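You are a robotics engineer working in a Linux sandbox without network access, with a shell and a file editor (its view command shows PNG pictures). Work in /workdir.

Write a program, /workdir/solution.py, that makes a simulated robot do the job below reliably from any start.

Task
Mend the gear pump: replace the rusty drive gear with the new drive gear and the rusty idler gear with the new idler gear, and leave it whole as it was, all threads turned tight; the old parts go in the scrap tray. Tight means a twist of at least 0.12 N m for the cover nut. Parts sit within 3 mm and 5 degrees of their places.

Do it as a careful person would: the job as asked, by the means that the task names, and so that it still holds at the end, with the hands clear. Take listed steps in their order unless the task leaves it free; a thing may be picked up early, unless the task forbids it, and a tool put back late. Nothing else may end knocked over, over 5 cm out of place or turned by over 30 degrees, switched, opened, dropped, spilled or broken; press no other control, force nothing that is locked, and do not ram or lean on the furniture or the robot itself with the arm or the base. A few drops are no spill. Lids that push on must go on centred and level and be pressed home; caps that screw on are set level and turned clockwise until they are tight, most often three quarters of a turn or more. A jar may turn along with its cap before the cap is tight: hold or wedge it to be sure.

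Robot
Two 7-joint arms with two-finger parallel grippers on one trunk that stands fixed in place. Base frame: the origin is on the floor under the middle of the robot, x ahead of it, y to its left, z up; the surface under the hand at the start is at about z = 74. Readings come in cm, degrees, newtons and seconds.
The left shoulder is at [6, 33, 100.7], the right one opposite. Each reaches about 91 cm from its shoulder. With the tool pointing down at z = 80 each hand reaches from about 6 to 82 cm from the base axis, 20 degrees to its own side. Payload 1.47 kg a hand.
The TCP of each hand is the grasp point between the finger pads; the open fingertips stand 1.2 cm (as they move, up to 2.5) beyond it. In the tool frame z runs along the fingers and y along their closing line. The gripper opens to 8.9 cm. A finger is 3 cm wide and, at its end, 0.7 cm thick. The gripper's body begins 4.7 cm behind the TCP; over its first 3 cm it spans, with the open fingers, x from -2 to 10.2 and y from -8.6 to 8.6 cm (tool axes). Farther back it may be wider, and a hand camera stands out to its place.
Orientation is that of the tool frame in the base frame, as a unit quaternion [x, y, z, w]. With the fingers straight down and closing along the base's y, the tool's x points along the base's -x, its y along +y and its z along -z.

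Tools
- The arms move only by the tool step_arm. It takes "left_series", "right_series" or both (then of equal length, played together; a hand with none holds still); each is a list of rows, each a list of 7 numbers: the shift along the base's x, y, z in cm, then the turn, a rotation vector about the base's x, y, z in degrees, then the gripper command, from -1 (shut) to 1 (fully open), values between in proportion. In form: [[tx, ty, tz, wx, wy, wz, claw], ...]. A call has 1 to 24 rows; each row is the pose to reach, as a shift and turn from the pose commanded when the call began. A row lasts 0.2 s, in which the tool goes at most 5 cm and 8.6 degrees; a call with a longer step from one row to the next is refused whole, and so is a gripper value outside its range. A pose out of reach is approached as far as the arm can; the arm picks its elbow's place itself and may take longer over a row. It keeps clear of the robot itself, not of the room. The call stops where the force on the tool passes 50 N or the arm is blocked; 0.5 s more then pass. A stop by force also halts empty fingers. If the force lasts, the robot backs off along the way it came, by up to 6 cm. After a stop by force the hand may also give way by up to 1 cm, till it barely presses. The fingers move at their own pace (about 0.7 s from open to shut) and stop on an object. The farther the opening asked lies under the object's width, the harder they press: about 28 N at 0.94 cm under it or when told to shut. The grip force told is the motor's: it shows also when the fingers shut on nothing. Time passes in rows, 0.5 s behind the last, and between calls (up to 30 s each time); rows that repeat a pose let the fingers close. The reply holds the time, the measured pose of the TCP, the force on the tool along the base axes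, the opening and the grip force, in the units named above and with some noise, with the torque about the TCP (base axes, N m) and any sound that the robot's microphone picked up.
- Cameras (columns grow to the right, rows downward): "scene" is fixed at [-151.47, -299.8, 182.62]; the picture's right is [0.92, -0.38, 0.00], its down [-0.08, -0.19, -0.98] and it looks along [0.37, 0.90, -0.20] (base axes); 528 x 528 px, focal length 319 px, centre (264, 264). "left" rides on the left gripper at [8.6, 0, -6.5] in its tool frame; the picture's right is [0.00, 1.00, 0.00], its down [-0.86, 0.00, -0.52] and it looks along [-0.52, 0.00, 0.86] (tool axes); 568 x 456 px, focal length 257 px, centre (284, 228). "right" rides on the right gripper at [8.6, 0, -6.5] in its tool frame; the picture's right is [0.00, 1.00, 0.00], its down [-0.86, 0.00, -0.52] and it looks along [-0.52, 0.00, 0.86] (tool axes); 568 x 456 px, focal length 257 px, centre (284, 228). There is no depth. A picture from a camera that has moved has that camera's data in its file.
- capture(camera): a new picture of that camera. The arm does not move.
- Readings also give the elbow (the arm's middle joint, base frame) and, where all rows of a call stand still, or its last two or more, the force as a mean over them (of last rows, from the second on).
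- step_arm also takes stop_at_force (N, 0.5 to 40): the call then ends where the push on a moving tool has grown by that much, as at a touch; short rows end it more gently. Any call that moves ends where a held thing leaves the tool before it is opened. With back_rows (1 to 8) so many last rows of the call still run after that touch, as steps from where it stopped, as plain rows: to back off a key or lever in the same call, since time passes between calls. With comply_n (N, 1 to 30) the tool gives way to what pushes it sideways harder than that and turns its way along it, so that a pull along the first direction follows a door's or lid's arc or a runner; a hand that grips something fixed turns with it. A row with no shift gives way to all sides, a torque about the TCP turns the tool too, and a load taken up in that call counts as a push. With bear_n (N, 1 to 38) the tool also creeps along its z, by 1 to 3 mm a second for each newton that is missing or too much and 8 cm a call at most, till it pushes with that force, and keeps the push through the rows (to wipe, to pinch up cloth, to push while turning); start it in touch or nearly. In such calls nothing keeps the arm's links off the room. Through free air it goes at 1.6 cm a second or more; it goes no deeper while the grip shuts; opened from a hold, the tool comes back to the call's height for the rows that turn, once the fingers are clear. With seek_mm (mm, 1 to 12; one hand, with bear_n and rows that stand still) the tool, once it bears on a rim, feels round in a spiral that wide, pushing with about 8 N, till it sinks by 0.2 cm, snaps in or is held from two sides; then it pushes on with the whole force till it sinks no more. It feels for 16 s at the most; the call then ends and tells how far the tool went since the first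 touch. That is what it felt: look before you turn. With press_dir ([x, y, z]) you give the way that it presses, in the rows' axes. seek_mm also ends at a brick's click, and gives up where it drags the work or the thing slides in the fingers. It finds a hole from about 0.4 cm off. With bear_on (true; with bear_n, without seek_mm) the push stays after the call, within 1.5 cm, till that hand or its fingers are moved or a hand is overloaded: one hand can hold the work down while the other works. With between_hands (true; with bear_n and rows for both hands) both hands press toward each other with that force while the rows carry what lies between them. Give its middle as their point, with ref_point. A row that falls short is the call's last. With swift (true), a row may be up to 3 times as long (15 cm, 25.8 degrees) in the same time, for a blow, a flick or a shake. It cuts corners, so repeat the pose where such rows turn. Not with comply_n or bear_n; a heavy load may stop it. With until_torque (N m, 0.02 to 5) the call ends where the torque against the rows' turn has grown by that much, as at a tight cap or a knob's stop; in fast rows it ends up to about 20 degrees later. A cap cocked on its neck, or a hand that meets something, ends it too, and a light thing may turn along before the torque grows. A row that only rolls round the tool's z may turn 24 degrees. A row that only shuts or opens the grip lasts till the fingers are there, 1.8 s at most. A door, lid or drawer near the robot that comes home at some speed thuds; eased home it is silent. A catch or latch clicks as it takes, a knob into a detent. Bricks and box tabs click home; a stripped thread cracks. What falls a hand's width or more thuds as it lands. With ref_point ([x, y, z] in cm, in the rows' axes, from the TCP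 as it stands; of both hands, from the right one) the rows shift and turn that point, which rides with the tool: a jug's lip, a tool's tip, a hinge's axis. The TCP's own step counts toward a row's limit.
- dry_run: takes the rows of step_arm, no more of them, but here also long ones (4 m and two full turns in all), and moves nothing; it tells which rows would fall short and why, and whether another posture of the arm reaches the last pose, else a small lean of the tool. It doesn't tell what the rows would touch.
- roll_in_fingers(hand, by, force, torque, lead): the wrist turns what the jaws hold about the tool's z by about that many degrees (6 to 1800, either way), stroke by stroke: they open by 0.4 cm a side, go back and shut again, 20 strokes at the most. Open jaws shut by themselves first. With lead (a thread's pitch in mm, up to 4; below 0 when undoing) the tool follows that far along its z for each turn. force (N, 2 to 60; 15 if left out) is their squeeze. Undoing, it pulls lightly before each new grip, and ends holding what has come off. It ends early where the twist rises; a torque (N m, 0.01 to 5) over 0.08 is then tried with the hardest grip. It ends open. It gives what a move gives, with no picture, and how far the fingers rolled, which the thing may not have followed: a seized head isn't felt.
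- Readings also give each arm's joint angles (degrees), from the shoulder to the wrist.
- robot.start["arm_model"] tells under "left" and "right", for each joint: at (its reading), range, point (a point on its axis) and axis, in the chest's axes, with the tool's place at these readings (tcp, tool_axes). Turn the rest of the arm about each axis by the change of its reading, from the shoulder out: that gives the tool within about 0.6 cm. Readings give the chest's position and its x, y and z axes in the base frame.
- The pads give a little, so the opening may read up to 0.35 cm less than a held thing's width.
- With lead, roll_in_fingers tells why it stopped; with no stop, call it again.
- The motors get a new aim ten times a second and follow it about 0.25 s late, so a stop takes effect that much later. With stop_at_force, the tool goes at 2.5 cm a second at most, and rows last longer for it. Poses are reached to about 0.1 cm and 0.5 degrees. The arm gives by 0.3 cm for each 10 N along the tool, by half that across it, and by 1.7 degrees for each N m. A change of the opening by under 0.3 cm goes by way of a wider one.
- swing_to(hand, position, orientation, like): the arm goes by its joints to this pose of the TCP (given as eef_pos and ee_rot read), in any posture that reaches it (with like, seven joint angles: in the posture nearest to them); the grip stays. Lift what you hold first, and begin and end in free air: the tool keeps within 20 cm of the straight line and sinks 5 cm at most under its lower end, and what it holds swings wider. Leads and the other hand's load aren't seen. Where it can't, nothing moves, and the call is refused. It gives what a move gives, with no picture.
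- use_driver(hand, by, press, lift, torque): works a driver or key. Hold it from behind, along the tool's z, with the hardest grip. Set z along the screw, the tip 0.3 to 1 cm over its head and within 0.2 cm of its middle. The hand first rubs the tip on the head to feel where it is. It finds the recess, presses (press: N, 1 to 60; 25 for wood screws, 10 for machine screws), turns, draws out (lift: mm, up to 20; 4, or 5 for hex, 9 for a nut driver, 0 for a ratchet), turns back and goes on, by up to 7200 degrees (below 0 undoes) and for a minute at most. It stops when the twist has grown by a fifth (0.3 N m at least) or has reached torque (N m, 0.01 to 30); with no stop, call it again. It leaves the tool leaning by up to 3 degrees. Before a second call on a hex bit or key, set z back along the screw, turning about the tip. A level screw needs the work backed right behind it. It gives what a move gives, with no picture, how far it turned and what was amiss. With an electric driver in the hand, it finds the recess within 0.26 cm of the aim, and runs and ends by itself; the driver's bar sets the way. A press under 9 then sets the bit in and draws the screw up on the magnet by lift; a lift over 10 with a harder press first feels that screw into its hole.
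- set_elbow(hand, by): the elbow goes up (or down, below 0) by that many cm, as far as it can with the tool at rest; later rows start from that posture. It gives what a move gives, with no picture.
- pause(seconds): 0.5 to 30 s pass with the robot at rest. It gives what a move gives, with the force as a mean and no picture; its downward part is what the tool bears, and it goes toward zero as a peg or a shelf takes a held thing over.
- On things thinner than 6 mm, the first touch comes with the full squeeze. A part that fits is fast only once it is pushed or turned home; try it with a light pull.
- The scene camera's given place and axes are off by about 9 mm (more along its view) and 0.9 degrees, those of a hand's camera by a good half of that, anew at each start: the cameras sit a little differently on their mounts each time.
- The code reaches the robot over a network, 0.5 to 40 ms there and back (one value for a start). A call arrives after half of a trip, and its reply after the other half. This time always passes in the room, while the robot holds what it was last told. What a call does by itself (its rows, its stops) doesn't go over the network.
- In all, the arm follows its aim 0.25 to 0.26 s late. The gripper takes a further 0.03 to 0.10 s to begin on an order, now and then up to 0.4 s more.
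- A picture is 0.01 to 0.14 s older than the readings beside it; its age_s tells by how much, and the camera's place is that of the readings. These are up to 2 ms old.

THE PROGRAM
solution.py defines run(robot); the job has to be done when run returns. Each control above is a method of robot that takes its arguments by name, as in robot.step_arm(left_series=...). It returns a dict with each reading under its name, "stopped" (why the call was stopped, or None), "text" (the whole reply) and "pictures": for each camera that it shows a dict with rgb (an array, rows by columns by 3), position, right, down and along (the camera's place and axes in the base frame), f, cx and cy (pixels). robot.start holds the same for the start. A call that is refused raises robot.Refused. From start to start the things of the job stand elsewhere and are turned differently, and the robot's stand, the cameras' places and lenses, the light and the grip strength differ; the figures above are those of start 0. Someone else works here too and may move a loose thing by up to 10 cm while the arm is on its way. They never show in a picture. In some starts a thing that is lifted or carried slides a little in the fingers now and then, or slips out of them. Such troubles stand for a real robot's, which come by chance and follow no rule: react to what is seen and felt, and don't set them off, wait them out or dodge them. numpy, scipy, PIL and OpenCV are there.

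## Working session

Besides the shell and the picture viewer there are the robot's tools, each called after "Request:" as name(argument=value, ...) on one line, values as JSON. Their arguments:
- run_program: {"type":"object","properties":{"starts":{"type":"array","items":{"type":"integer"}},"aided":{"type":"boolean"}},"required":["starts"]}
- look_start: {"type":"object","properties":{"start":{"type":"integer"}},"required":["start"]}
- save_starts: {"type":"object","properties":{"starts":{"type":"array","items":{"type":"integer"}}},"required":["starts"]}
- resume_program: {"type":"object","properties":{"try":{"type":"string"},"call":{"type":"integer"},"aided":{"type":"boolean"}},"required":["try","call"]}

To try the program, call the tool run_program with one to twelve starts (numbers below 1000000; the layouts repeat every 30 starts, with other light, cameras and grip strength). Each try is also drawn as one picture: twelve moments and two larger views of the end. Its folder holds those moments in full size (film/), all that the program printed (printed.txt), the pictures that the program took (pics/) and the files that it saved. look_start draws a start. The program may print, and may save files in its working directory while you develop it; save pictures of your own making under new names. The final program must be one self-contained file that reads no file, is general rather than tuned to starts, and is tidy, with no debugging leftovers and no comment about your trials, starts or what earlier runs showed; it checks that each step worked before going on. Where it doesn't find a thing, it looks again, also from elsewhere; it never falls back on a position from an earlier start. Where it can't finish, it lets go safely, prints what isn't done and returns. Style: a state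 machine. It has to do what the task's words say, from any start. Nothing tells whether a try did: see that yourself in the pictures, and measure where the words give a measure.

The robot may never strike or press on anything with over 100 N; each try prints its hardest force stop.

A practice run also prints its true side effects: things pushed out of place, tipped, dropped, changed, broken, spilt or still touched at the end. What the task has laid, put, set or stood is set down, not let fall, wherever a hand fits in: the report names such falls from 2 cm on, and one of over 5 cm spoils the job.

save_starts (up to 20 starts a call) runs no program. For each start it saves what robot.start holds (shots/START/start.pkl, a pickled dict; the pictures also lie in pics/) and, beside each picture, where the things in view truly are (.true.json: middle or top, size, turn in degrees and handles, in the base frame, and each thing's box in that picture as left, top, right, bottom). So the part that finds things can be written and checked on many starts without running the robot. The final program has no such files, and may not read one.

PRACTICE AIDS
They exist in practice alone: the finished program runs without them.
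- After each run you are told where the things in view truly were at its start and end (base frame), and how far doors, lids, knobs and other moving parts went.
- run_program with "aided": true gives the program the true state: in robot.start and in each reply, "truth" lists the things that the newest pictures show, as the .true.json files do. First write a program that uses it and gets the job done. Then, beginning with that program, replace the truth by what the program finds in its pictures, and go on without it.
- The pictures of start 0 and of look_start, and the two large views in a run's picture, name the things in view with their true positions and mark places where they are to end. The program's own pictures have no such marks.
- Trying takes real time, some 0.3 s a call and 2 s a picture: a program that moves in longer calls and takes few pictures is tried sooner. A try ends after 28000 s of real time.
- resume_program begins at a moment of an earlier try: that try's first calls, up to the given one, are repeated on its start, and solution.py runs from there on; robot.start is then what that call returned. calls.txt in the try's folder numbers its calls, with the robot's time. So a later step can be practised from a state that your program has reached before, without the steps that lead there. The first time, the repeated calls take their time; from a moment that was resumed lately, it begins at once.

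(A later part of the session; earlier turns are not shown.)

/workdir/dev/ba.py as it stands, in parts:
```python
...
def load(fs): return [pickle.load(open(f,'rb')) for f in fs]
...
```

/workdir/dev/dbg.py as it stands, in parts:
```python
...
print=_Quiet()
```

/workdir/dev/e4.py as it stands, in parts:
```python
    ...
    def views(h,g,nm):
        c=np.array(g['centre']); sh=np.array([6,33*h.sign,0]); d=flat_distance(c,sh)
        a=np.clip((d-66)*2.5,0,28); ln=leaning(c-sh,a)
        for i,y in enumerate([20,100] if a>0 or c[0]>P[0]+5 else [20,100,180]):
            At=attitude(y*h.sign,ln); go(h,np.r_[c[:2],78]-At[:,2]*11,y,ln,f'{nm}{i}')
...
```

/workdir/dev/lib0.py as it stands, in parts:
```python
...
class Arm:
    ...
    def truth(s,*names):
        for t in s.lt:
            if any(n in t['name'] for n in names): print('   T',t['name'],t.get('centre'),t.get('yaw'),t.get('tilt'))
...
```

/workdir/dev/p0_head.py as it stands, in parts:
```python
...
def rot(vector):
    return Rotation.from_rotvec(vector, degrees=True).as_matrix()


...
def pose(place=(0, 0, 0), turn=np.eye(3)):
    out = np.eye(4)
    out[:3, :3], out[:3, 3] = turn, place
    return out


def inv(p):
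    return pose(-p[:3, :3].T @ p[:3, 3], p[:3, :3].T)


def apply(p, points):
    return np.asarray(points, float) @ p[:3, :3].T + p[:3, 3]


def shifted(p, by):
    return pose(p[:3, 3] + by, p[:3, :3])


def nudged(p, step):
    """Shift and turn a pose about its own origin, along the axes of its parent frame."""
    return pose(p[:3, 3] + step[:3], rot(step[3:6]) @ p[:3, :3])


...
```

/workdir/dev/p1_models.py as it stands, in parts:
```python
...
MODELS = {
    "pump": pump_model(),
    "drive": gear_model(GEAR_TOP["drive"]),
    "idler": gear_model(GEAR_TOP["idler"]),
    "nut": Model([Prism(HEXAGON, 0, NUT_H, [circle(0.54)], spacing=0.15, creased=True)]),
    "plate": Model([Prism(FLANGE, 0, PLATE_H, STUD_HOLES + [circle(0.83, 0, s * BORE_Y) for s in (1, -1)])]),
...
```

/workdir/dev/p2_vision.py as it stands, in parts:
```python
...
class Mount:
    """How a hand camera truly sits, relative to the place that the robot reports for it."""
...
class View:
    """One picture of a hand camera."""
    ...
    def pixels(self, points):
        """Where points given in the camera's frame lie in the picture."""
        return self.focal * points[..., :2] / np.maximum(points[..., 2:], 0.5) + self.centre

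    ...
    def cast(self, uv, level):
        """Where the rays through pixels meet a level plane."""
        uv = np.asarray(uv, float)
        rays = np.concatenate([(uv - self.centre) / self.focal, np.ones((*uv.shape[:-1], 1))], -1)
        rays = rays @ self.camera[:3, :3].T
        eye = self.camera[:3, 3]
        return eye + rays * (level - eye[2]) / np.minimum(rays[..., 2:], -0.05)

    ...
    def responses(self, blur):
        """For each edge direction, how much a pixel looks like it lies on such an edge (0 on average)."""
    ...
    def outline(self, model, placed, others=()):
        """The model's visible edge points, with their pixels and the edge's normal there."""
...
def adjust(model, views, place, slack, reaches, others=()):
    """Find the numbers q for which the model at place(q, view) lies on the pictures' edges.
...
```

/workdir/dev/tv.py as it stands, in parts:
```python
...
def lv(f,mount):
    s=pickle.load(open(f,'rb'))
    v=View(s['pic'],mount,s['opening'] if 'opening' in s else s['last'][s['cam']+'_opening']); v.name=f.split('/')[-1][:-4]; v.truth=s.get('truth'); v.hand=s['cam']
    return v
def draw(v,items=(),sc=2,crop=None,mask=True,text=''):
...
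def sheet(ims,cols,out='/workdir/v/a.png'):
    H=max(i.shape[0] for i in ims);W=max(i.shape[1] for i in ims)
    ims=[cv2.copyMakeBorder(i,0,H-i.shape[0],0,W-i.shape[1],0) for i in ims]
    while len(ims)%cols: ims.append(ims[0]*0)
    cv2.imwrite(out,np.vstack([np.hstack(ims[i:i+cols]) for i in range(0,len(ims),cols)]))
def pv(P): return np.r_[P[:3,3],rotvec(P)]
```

```bash
cd /workdir/dev; mkdir -p ../v; cat > a1.py <<'E'
from tv import *
ims=[]
for s in [1,37,70,18,23,28,27,8]:
    for n in ['L0','L2','R0']:
        v=lv(f'../runs/008_start{s}/{n}.pkl',Mount()); v.name=f'{s} {n}'
        ims.append(draw(v,sc=0.62,mask=False))
sheet(ims,6)
E
python3 a1.py; cat ../runs/008_start1/log.txt; python3 -c "
import pickle;T=pickle.load(open('../runs/008_start1/truth.pkl','rb'))
for k,v in T.items(): print(k,v)"
```

```text
 t2.6 rt2 r [ 42.03 -48.16 105.15] yaw -39.8 lean [ 0.1 -0.1] F [-0.5  0.1  0. ] T [-0.01  0.02  0.04] op 8.9 0.1 j [ -14  -17   -8  121   -2   77 -161] 
L0 t5.2 rt3 l [60.75 18.5  93.03] yaw 10.0 lean [ 0.  -0.1] F [-0.4  0.1  0.1] T [ 0.01 -0.01  0.02] op 8.9 0.0 j [  36   22  -25   97   10   63 -162] 
L1 t8.8 rt6 l [61.25 18.41 92.95] yaw 95.1 lean [-0.2  0.1] F [-0.5 -0.5 -0.4] T [-0.02 -0.03  0.01] op 8.9 0.0 j [ 47  26 -39  95  18  65 -82] 
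L2 t11.6 rt9 l [61.02 18.53 93.05] yaw 180.0 lean [ 0.1 -0.1] F [ 0.2 -0.1  0.4] T [ 0.    0.03 -0.01] op 8.9 0.1 j [ 57  30 -52  95  26  67  -2] 
L3 t12.9 rt11 l [60.93 18.54 93.01] yaw 255.2 lean [-0.2 -0.3] F [ 0.6 -0.7 -0.1] T [0.01 0.   0.  ] op 8.9 0.0 j [ 66  39 -67  95  37  72  66] 
L4 t16.3 rt14 l [61.06 10.47 91.02] yaw 149.5 lean [20.2 -0. ] F [-0.1 -0.2 -0.3] T [0.   0.01 0.01] op 8.9 0.1 j [ 60  44 -47  78  12  77 -13] 
L5 t20.1 rt17 l [51.94 18.5  90.91] yaw 30.1 lean [ -0.3 -25.2] F [-0.8 -0.1 -0.7] T [-0.04  0.01  0.01] op 8.9 0.1 j [  61   -7  -43  142  -32   22 -105] 
drive0 t21.9 rt19 l [73.58 26.99 88.92] yaw 20.0 lean [-0.8 -8.1] F [1.  0.2 0.8] T [ 0.    0.01 -0.03] op 8.9 0.1 j [  27   44  -32   76   25   60 -168] 
drive1 t24.6 rt22 l [73.47 26.74 88.92] yaw 100.3 lean [-0.5 -8.4] F [-0.6 -0.5  0. ] T [0.01 0.   0.04] op 8.9 0.0 j [ 35  48 -46  75  37  63 -93] 
 t27.9 rt24 l [ 41.97  47.73 105.01] yaw 39.9 lean [ 0.3 -0.1] F [-0.2  0.   0.6] T [ 0.   -0.02  0.  ] op 8.9 0.1 j [  44  -33  -51  120  -25   82 -139] 
R0 t30.7 rt26 r [54.61 -2.31 95.55] yaw -15.6 lean [-0.2  0.1] F [0.4 0.2 0.3] T [ 0.01 -0.03  0.  ] op 8.9 0.1 j [  14   22   22   91   -9   68 -126] 
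R1 t32.8 rt29 r [54.76 11.43 93.45] yaw -14.5 lean [ 0.1 -0.4] F [-0.3  0.8 -1.5] T [-0.02 -0.01  0.02] op 8.9 0.1 j [  29   43   22   64  -16   76 -116] 
R2 t36.4 rt31 r [54.44 11.83 92.7 ] yaw -95.2 lean [0.2 0.1] F [-0.2  0.8  0.4] T [0.   0.01 0.02] op 8.9 0.1 j [ 37  42   9  64  -6  74 -39] 
R3 t38.9 rt34 r [54.63 11.79 93.16] yaw -170.0 lean [ 0.1 -0.1] F [0.8 0.2 0.6] T [-0.03  0.   -0.01] op 8.9 0.0 j [44 42 -3 63  2 75 32] 
R4 t43.3 rt37 r [53.05  8.47 90.91] yaw -29.8 lean [ 17.8 -17.8] F [-0.5  1.   0.5] T [0.   0.02 0.  ] op 8.9 0.0 j [  18   21   24  112  -14   25 -100] 
idler0 t44.7 rt39 r [59.04  0.97 89.13] yaw -19.9 lean [ 0.1 -0.1] F [-0.3  0.3  0.2] T [-0.04 -0.04  0.01] op 8.9 0.1 j [  18   37   21   80  -14   65 -120] 
idler1 t47.5 rt41 r [59.38  1.01 88.89] yaw -100.1 lean [0.1 0.1] F [0.3 0.7 0.4] T [-0.02 -0.01 -0.02] op 8.9 0.1 j [ 27  36   7  80  -4  65 -45] 
idler2 t50.2 rt43 r [59.18  0.95 89.11] yaw -180.2 lean [-0.1  0.1] F [ 0.7  0.4 -0.8] T [-0.01  0.01  0.  ] op 8.9 0.2 j [37 36 -6 80  4 65 30] 
new drive gear {'name': 'new drive gear', 'centre': [75.1, 26.7, 78.7], 'size': [4.1, 4.1, 9.5], 'yaw': -117.0, 'tilt': 0, 'foot_top_z': [74.0, 83.5]}
new idler gear {'name': 'new idler gear', 'centre': [59.2, 1.0, 76.5], 'size': [4.1, 4.1, 6.8], 'yaw': -1.0, 'tilt': 118, 'foot_top_z': [73.1, 79.9]}
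wear plate {'name': 'wear plate', 'centre': [61.0, 18.5, 80.9], 'size': [14.2, 5.6, 0.8], 'yaw': -90.0, 'tilt': 0, 'foot_top_z': [80.5, 81.3]}
pump cover {'name': 'pump cover', 'centre': [61.0, 18.5, 82.4], 'size': [14.2, 5.6, 2.1], 'yaw': -90.0, 'tilt': 0, 'foot_top_z': [81.3, 83.4]}
cover nut {'name': 'cover nut', 'centre': [61.0, 12.7, 83.7], 'size': [1.7, 2.0, 1.5], 'yaw': -90.0, 'tilt': 0, 'foot_top_z': [82.9, 84.4]}
rusty drive gear {'name': 'rusty drive gear', 'centre': [61.0, 20.3, 80.3], 'size': [4.1, 4.1, 9.5], 'yaw': -90.0, 'tilt': 0, 'foot_top_z': [75.6, 85.1]}
scrap {'name': 'scrap', 'top': [49.7, -7.5, 74.4], 'size': [17.4, 12.4], 'yaw': -88.0}
scrap tray {'name': 'scrap tray', 'centre': [49.7, -7.5, 75.7], 'size': [18.0, 13.0, 3.5], 'yaw': -88.0, 'tilt': 0, 'foot_top_z': [74.0, 77.5]}
leaflet {'name': 'leaflet', 'centre': [93.9, 11.4, 87.3], 'size': [42.0, 19.3, 26.5], 'yaw': -87.0, 'tilt': 0, 'foot_top_z': [74.0, 100.5]}
turning holder {'name': 'turning holder', 'centre': [54.3, -78.2, 78.3], 'size': [4.4, 7.0, 7.5], 'yaw': -90.0, 'tilt': 0, 'foot_top_z': [74.6, 82.1]}
```

View /workdir/v/a.png

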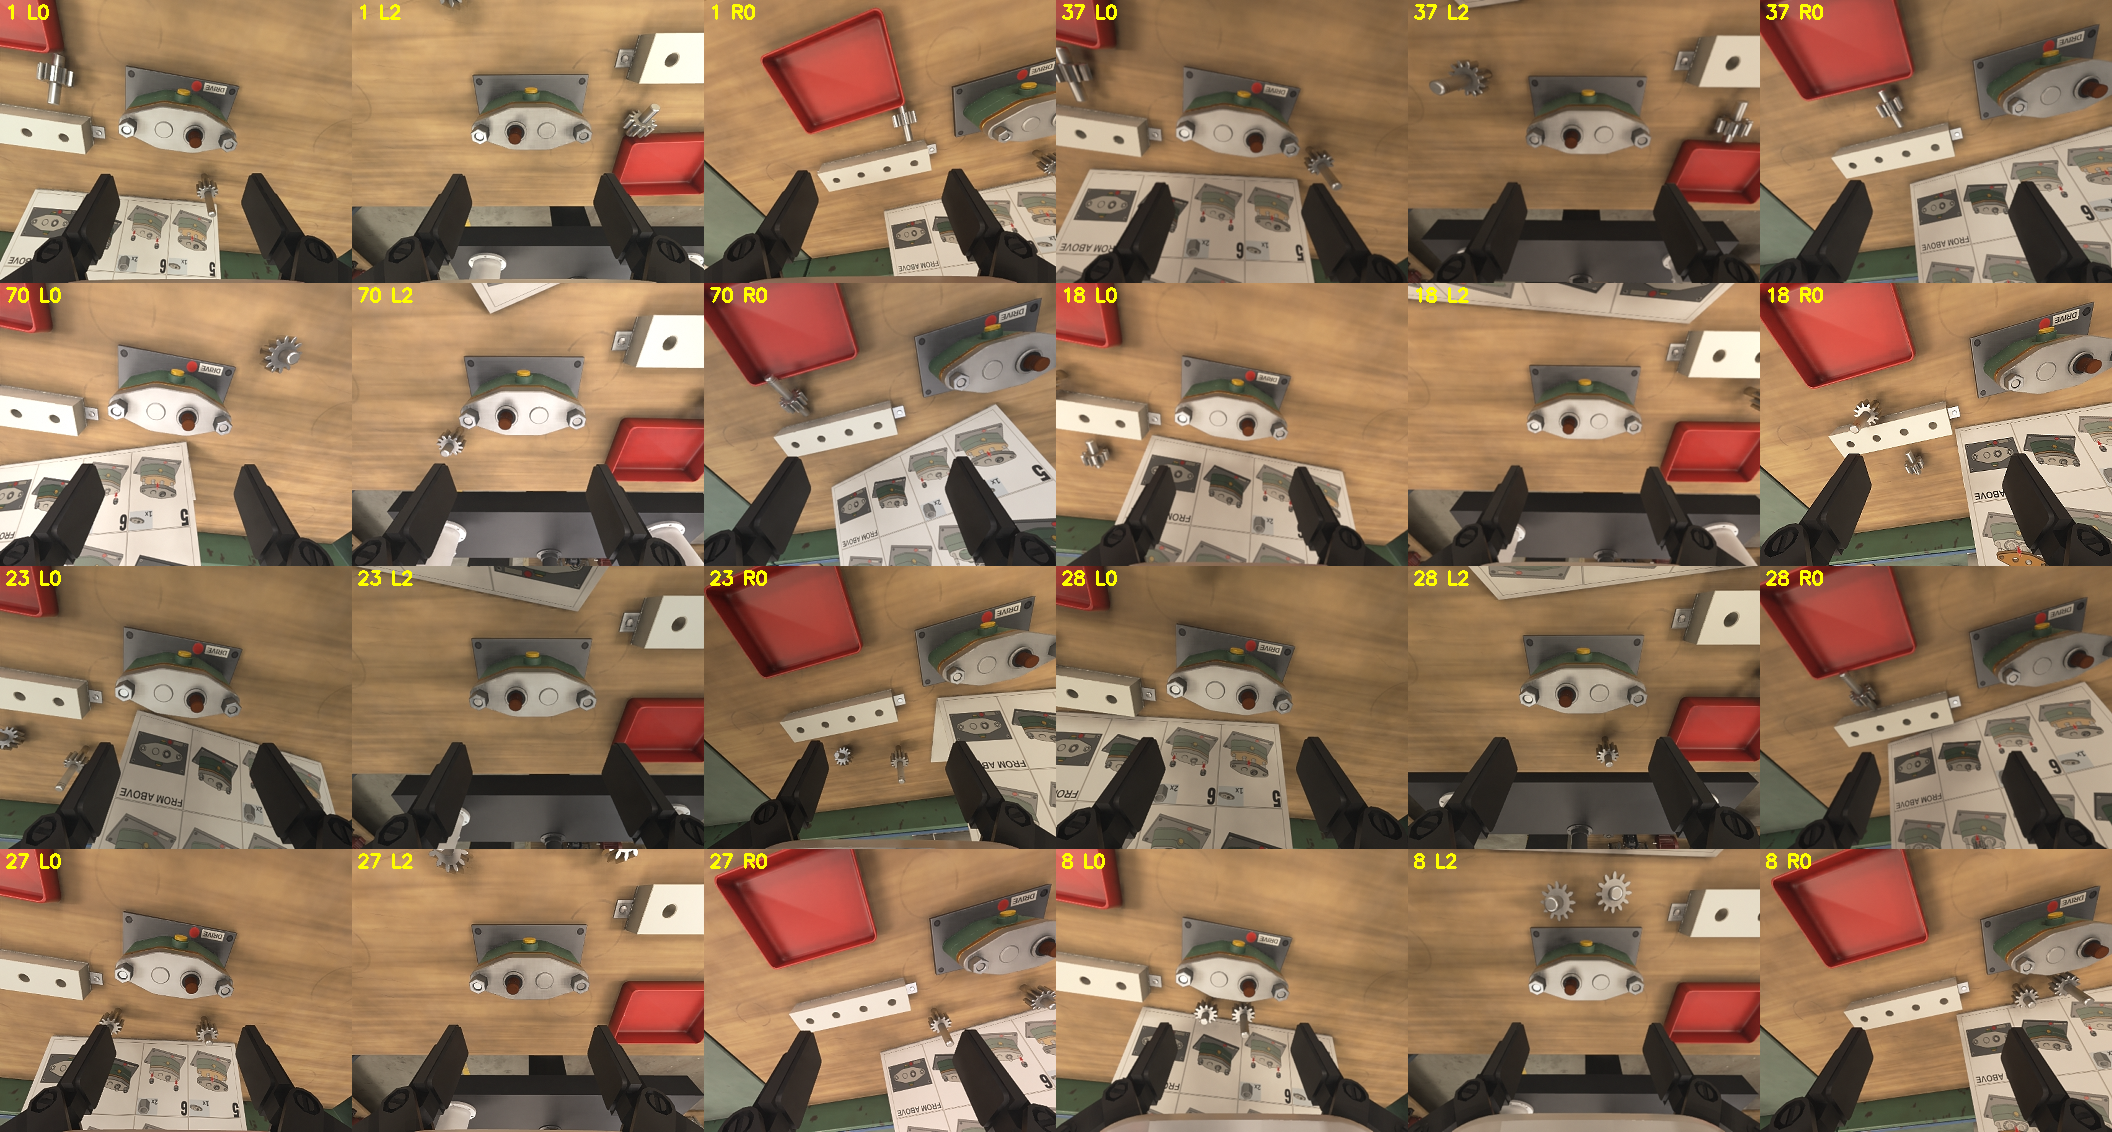

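```bash
cd /workdir/dev; cat > a2.py <<'E'
from tv import *
ims=[]
for s in [0,1,2,3,4,5,6,7,8,9,10,11]:
    st=pickle.load(open(f'../shots/{s}/start.pkl','rb'))
    for n in ['left','right']:
        v=View(st['pictures'][n],Mount(),8.9); v.name=f'{s} {n}'
        ims.append(draw(v,sc=0.62,mask=False))
sheet(ims,6)
print(st.keys())
E
python3 a2.py; grep -l "turning holder" ../shots/*/*.json ../shots/*/pics/*.json 2>/dev/null | wc -l; ls ../shots/0 ../shots/0/pics
```

```text
dict_keys(['stopped', 'text', 'time', 'left_eef_pos', 'left_ee_rot', 'left_contact_force', 'left_wrist_torque', 'left_opening', 'left_gripper_force', 'left_joint angles', 'left_elbow', 'right_eef_pos', 'right_ee_rot', 'right_contact_force', 'right_wrist_torque', 'right_opening', 'right_gripper_force', 'right_joint angles', 'right_elbow', 'chest position', 'chest axes', 'pictures', 'arm_model'])
0
../shots/0:
pics
start.pkl

../shots/0/pics:
000_left.json
000_left.png
000_left.true.json
000_right.json
000_right.png
000_right.true.json
000_scene.json
000_scene.png
000_scene.true.json
```

View /workdir/v/a.png

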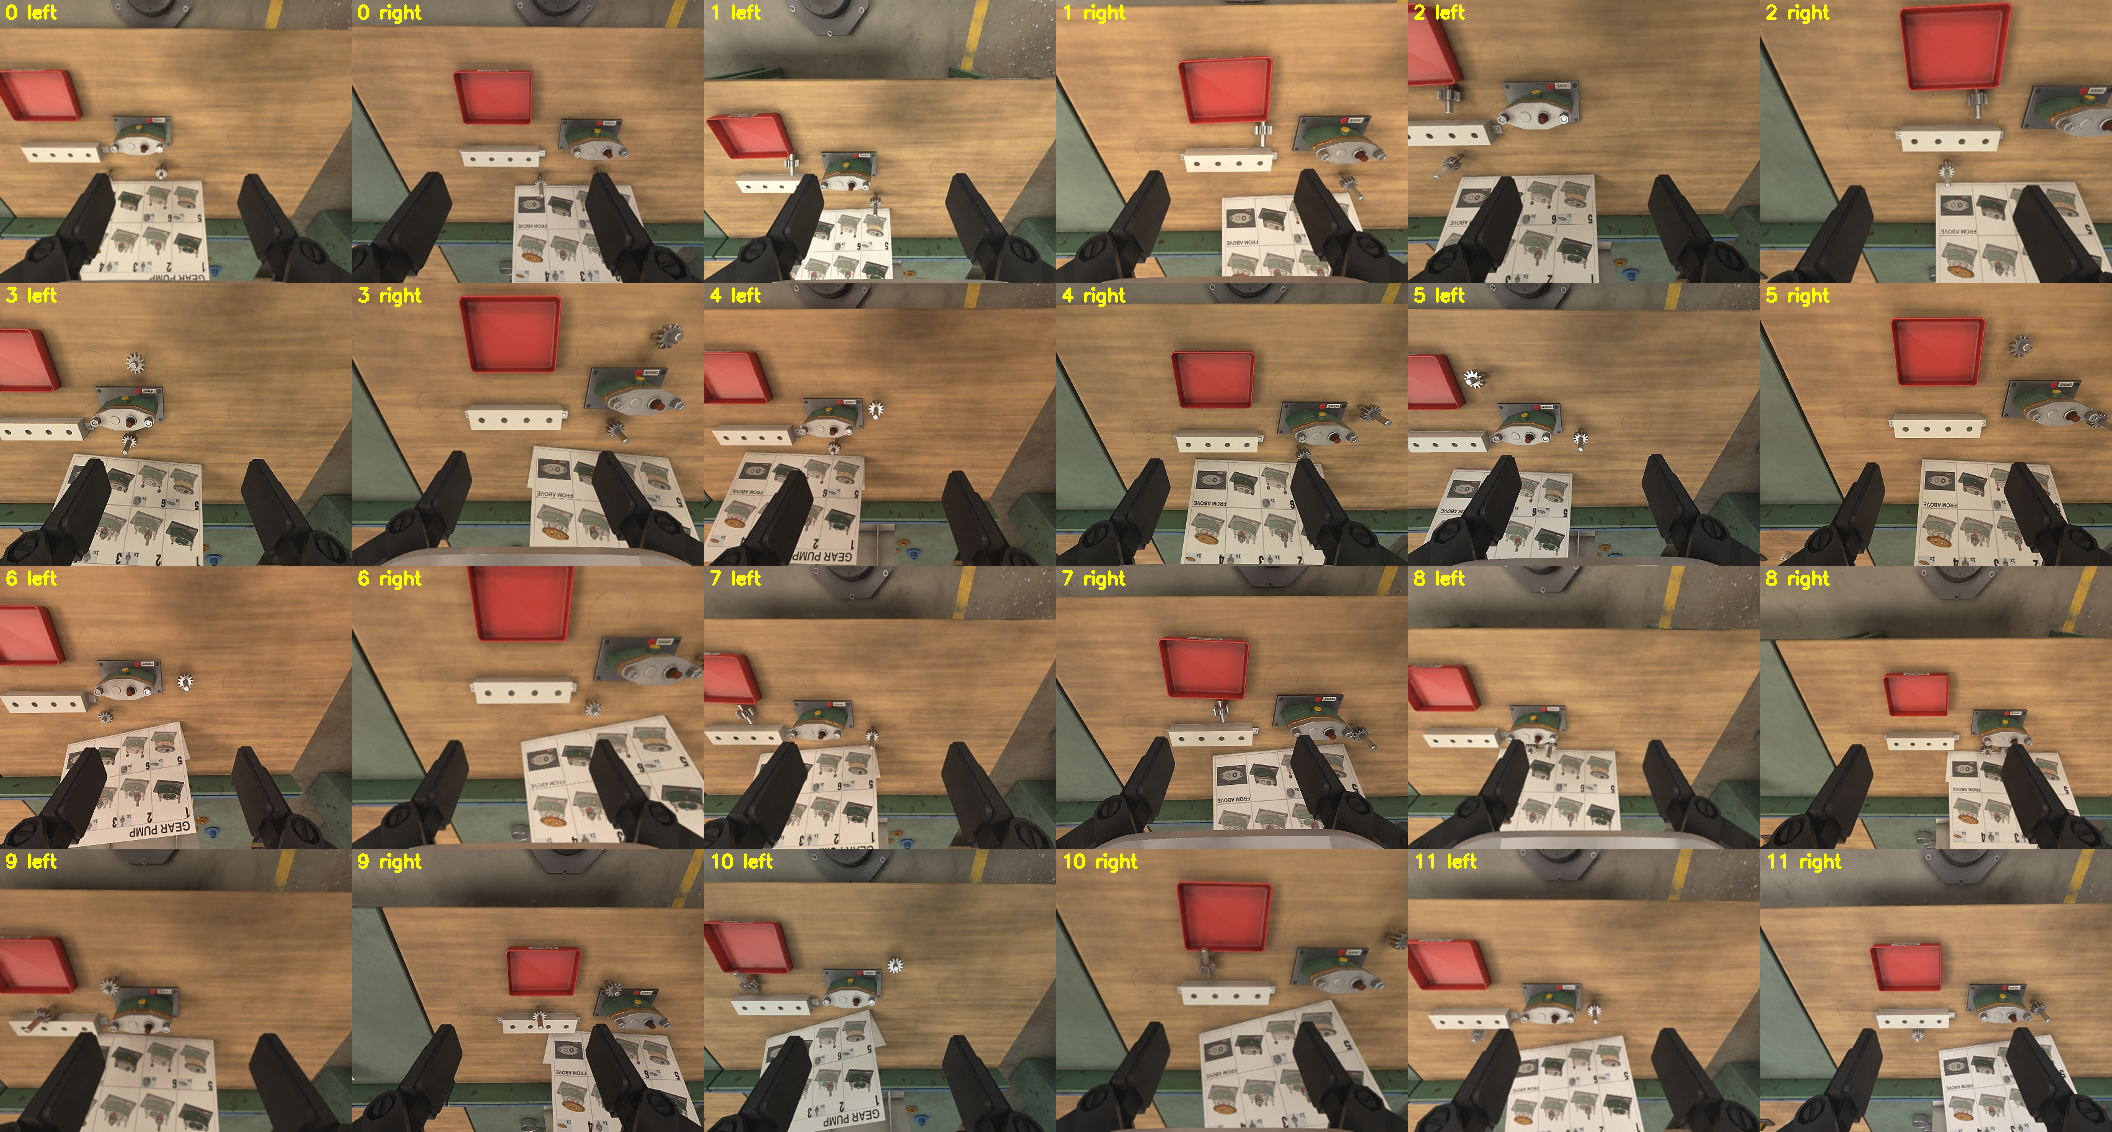

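```bash
cd /workdir/dev; cat > a3.py <<'E'
from tv import *
ims=[]
for f in sorted(glob.glob('../runs/008_start*/*[0-9].pkl')):
    v=lv(f,Mount())
    for t in v.truth:
        if 'holder' in t['name']:
            print(f,t); v.name=f[8:]; ims.append(draw(v,sc=1.2,mask=False))
if ims: sheet(ims[:6],3)
names=set()
for f in glob.glob('../shots/*/pics/*.true.json'):
    d=json.load(open(f)); d=d if isinstance(d,list) else d.get('things',d)
    for t in d: names.add(t['name'] if isinstance(t,dict) else t)
print(names)
E
python3 a3.py
```

```text
../runs/008_start1/L0.pkl {'name': 'turning holder', 'centre': [54.3, -78.2, 78.3], 'size': [4.4, 7.0, 7.5], 'yaw': -90.0, 'tilt': 0, 'foot_top_z': [74.6, 82.1]}
../runs/008_start1/L1.pkl {'name': 'turning holder', 'centre': [54.3, -78.2, 78.3], 'size': [4.4, 7.0, 7.5], 'yaw': -90.0, 'tilt': 0, 'foot_top_z': [74.6, 82.1]}
../runs/008_start1/L2.pkl {'name': 'turning holder', 'centre': [54.3, -78.2, 78.3], 'size': [4.4, 7.0, 7.5], 'yaw': -90.0, 'tilt': 0, 'foot_top_z': [74.6, 82.1]}
../runs/008_start1/L3.pkl {'name': 'turning holder', 'centre': [54.3, -78.2, 78.3], 'size': [4.4, 7.0, 7.5], 'yaw': -90.0, 'tilt': 0, 'foot_top_z': [74.6, 82.1]}
../runs/008_start1/L4.pkl {'name': 'turning holder', 'centre': [54.3, -78.2, 78.3], 'size': [4.4, 7.0, 7.5], 'yaw': -90.0, 'tilt': 0, 'foot_top_z': [74.6, 82.1]}
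../runs/008_start1/L5.pkl {'name': 'turning holder', 'centre': [54.3, -78.2, 78.3], 'size': [4.4, 7.0, 7.5], 'yaw': -90.0, 'tilt': 0, 'foot_top_z': [74.6, 82.1]}
../runs/008_start1/drive0.pkl {'name': 'turning holder', 'centre': [54.3, -78.2, 78.3], 'size': [4.4, 7.0, 7.5], 'yaw': -90.0, 'tilt': 0, 'foot_top_z': [74.6, 82.1]}
../runs/008_start1/drive1.pkl {'name': 'turning holder', 'centre': [54.3, -78.2, 78.3], 'size': [4.4, 7.0, 7.5], 'yaw': -90.0, 'tilt': 0, 'foot_top_z': [74.6, 82.1]}
{'wear plate', 'rusty drive gear', 'pump cover', 'leaflet', 'new idler gear', 'scrap', 'cover nut', 'scrap tray', 'new drive gear'}
```

View /workdir/v/a.png

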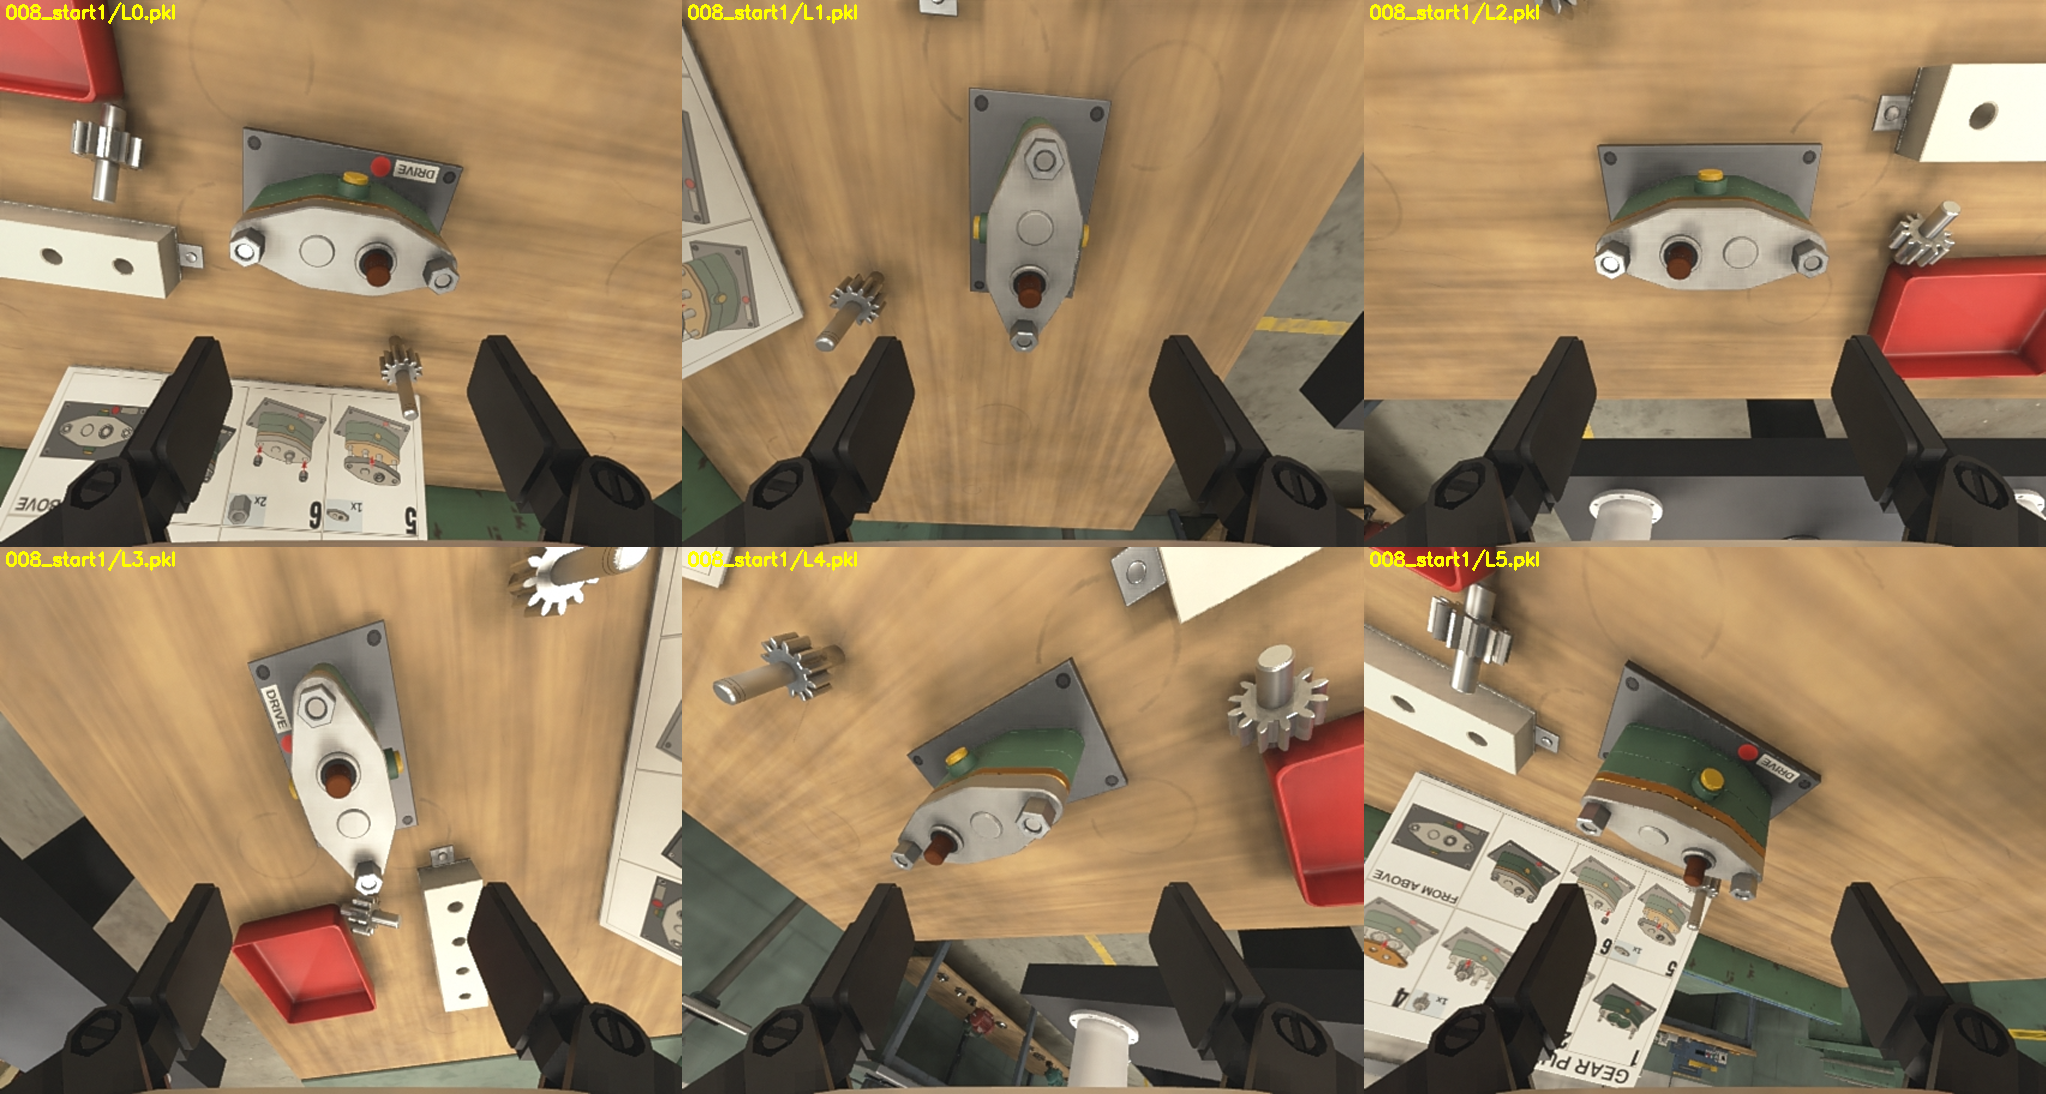

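```bash
cd /workdir/dev; cat > p3_find.py <<'E'

# ----------------------------------------------------------- finding things

def search(model, views, starts, radius, step, blur, others=()):
    """Slide the model over a level grid round each start pose; the best pose for each, best first."""
    span = np.arange(-round(radius / step), round(radius / step) + 1) * step
    grid = np.array([(x, y, 0.0) for x in span for y in span if np.hypot(x, y) <= radius + 1e-6])
    found = []
    for start in starts:
        total = np.zeros(len(grid))
        for view in views:
            points, _, normals = view.outline(model, start, others)
            thin = slice(None, None, 1 + len(points) // 160)
            to_camera = inv(view.camera)
            local = apply(to_camera @ start, points[thin]).astype(np.float32)
            uv = view.pixels(local + (grid @ to_camera[:3, :3].T).astype(np.float32)[:, None])
            maps = view.responses(blur)
            u, v = (np.rint(uv[..., k]).clip(0, maps.shape[2 - k] - 1).astype(int) for k in (0, 1))
            bins = np.rint(np.arctan2(normals[thin, 1], normals[thin, 0]) / np.pi * view.BINS).astype(int)
            total += maps[bins % view.BINS, v, u].sum(1) * thin.step / np.sqrt(len(points) + 20)
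        found.append((total.max(), shifted(start, grid[total.argmax()])))
    return [p for _, p in sorted(found, key=lambda f: -f[0])]


def spins(place, period=360, step=10):
    return [pose(place, rot(Z * a)) for a in np.arange(0, period, step)]


def blobs(view, mask, level, count):
    """Where the largest patches of a mask lie, taken to be at one level."""
    _, _, stats, middles = cv2.connectedComponentsWithStats((mask & (view.open_sky > 0)).astype(np.uint8))
    order = 1 + np.argsort(-stats[1:, cv2.CC_STAT_AREA])[:count]
    return [view.cast(middles[k], level) for k in order if stats[k, cv2.CC_STAT_AREA] >= 12]


def calibrate(views, pump):
    """Work out a camera's mount from pictures of the closed pump, and the pump's pose with it."""
    mount = views[0].mount
    slack = (0.5, 0.5, 0.5, 1, 1, 1, 1, 1, 0.3, 0.01, 0.01, 5)

    def place(q, view):
        return view.camera @ inv(nudged_camera(view, q)) @ nudged(pump, q[6:])

    def nudged_camera(view, q):
        return view.camera @ nudged(np.eye(4), q[:6])

    q, score = adjust(MODELS["pump"], views, place, slack, (8, 6, 4, 3, 2, 2, 1.5))
    return mount.error @ nudged(np.eye(4), q[:6]), nudged(pump, q[6:]), score
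E
cat > t2.py <<'E'
from tv import *
out={}
for s in [1,37,70,18,23,28,27,8]:
    T=pickle.load(open(f'../runs/008_start{s}/truth.pkl','rb')); c=T['pump cover']['centre']
    P0=pose((c[0],c[1],74.0))
    for side,sets in (('L',[(0,1,2,3,4,5),(0,1,2,5),(1,2,3)]),('R',[(0,1,2,3,4),(1,2,3)])):
        for idx in sets:
            m=Mount(); V=[lv(f'../runs/008_start{s}/{side}{i}.pkl',m) for i in idx]
            t=time.time(); e,P,sc=calibrate(V,nudged(P0,np.array([.2,-.2,0,0,0,1])))
            print(s,side,idx,pv(e),pv(P)-pv(P0),round(sc,2),round(time.time()-t,1))
            out.setdefault((s,side),e)
pickle.dump(out,open('cal.pkl','wb'))
E
python3 t2.py
```

```text
1 L (0, 1, 2, 3, 4, 5) [-0.247  0.221 -0.023  0.429 -0.229  0.107] [0.016 0.029 0.026 0.    0.    0.147] 0.7 0.3
1 L (0, 1, 2, 5) [-0.217  0.235 -0.02   0.448 -0.323  0.245] [ 0.015  0.034  0.039 -0.     0.    -0.056] 0.7 0.2
1 L (1, 2, 3) [-0.24   0.145 -0.01   0.3   -0.184 -0.039] [ 0.018  0.016 -0.037  0.    -0.     0.295] 0.72 0.2
1 R (0, 1, 2, 3, 4) [ 0.187  0.362  0.161 -0.259 -0.43   0.679] [ 0.106 -0.033 -0.046  0.001 -0.001 -0.262] 0.7 0.3
1 R (1, 2, 3) [ 0.069  0.344  0.142 -0.338 -0.036  0.155] [ 0.026  0.04  -0.028  0.    -0.001  0.378] 0.72 0.2
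37 L (0, 1, 2, 3, 4, 5) [-0.116  0.163  0.449  1.03  -0.68  -0.492] [ 0.063  0.064  0.145 -0.     0.     0.176] 0.34 0.3
37 L (0, 1, 2, 5) [-0.301  0.145  0.467  0.888 -0.465 -0.202] [ 0.1    0.049  0.195  0.     0.    -0.358] 0.42 0.2
37 L (1, 2, 3) [-0.018 -0.121  0.3    0.211 -0.157 -0.149] [ 0.311 -0.326  0.114  0.     0.    -0.434] 0.33 0.2
37 R (0, 1, 2, 3, 4) [-0.295 -0.238  1.273  0.035 -0.141 -0.477] [ 0.024 -0.003 -0.322  0.    -0.001  0.142] 0.61 0.4
37 R (1, 2, 3) [-0.189  0.095  0.817  0.131 -0.751 -0.279] [-0.028  0.065  0.249  0.     0.001  0.135] 0.67 0.2
70 L (0, 1, 2, 3, 4, 5) [ 0.344 -0.174  0.704 -0.047  0.319 -0.64 ] [ 0.01   0.041  0.017  0.001 -0.001  0.436] 0.73 0.3
70 L (0, 1, 2, 5) [ 0.323 -0.157  0.716  0.007  0.392 -0.734] [ 0.009  0.039  0.022  0.001 -0.     0.558] 0.75 0.2
70 L (1, 2, 3) [ 0.407 -0.149  0.499 -0.291  0.08  -0.186] [ 0.001  0.052  0.188 -0.    -0.    -0.05 ] 0.74 0.2
70 R (0, 1, 2, 3, 4) [ 0.181  0.839  0.911  1.699 -0.343 -0.226] [ 0.045  0.113 -0.14   0.    -0.     0.375] 0.41 0.3
70 R (1, 2, 3) [ 0.224  0.303  0.661 -0.244 -0.08  -0.179] [ 0.181 -0.177  0.144 -0.     0.     0.473] 0.39 0.2
18 L (0, 1, 2, 3, 4, 5) [ 0.003 -0.347  0.209 -0.518 -0.233 -0.868] [ 0.107 -0.212  0.51  -0.     0.     3.314] 0.21 0.3
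18 L (0, 1, 2, 5) [ 0.159 -0.399  0.175 -0.638 -0.546 -0.463] [ 0.033 -0.237  0.53  -0.     0.     2.425] 0.23 0.2
18 L (1, 2, 3) [ 0.147 -0.223 -0.445  0.168 -0.103 -0.191] [ 0.06  -0.27  -0.095  0.    -0.     0.501] 0.24 0.2
18 R (0, 1, 2, 3, 4) [-0.002  0.583  0.501  0.549  0.345 -0.774] [ 0.064 -0.192  0.035 -0.     0.     1.584] 0.34 0.3
18 R (1, 2, 3) [ 0.404 -0.126  0.271 -0.694  0.185 -0.205] [ 0.493 -0.463  0.108  0.    -0.     0.475] 0.39 0.2
23 L (0, 1, 2, 3, 4, 5) [-0.512  0.013  0.802  0.367 -0.242 -0.085] [ 0.027  0.052 -0.126  0.001  0.    -0.346] 0.62 0.3
23 L (0, 1, 2, 5) [-0.617  0.001  0.896  0.457  0.126 -0.49 ] [ 0.037  0.033 -0.207  0.     0.     0.292] 0.62 0.2
23 L (1, 2, 3) [-0.171 -0.091  0.418  0.445 -0.085  0.007] [ 0.353 -0.361  0.146 -0.     0.    -0.333] 0.38 0.2
23 R (0, 1, 2, 3, 4) [-0.522 -0.554  0.217 -0.145 -0.291 -0.627] [-0.037  0.125 -0.823 -0.     0.001  0.576] 0.62 0.3
23 R (1, 2, 3) [-0.42  -0.156 -0.39  -0.067 -0.613 -0.126] [-0.023  0.12  -0.091  0.     0.    -0.045] 0.73 0.2
28 L (0, 1, 2, 3, 4, 5) [ 0.078  0.511  0.849  0.122  0.077 -0.068] [ 0.013  0.037  0.02  -0.     0.     0.136] 0.68 0.3
28 L (0, 1, 2, 5) [ 0.11   0.518  0.867  0.139 -0.051  0.146] [ 0.014  0.036  0.022 -0.     0.    -0.144] 0.7 0.2
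28 L (1, 2, 3) [ 0.112  0.465  0.688 -0.129  0.054 -0.062] [0.031 0.028 0.121 0.    0.    0.104] 0.72 0.2
28 R (0, 1, 2, 3, 4) [-0.2    0.558  0.043  2.535 -0.276 -0.29 ] [ 0.001 -0.019  0.132 -0.     0.     1.079] 0.38 0.3
28 R (1, 2, 3) [-0.186  0.037 -0.124  0.839 -0.277 -0.039] [ 0.022 -0.017 -0.045 -0.     0.     0.962] 0.3 0.2
27 L (0, 1, 2, 3, 4, 5) [ 0.138 -0.016 -0.156  0.386 -0.514  0.075] [ 0.022 -0.017 -0.034  0.    -0.    -0.114] 0.72 0.3
27 L (0, 1, 2, 5) [ 0.118 -0.012 -0.15   0.384 -0.437 -0.022] [ 0.019 -0.009 -0.023 -0.    -0.     0.008] 0.73 0.2
27 L (1, 2, 3) [ 0.087 -0.061 -0.21   0.24  -0.272 -0.37 ] [ 0.023 -0.026 -0.044 -0.    -0.     0.378] 0.74 0.2
27 R (0, 1, 2, 3, 4) [-0.407  0.092  0.92   0.623  0.346  0.396] [ 0.204 -0.038 -0.023 -0.    -0.    -0.195] 0.77 0.3
27 R (1, 2, 3) [-0.408  0.209  0.74   0.66   0.345  0.429] [ 0.2   -0.038  0.193 -0.    -0.    -0.234] 0.8 0.2
8 L (0, 1, 2, 3, 4, 5) [-0.133 -0.158 -0.796 -0.155 -0.048 -0.151] [ 0.027  0.023 -0.109  0.    -0.     0.046] 0.71 0.3
8 L (0, 1, 2, 5) [-0.16  -0.171 -0.78  -0.16  -0.01  -0.146] [ 0.034  0.018 -0.126  0.    -0.     0.073] 0.72 0.2
8 L (1, 2, 3) [-0.113 -0.273 -0.808 -0.365 -0.117  0.071] [ 0.034  0.002 -0.174  0.    -0.    -0.21 ] 0.72 0.2
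8 R (0, 1, 2, 3, 4) [ 0.067  0.029  0.478  0.339 -0.493  0.218] [ 0.054  0.022  0.004  0.001 -0.001 -0.041] 0.73 0.3
8 R (1, 2, 3) [-0.007  0.073  0.392  0.32  -0.249 -0.168] [ 0.036  0.038  0.109  0.    -0.     0.462] 0.74 0.2
```

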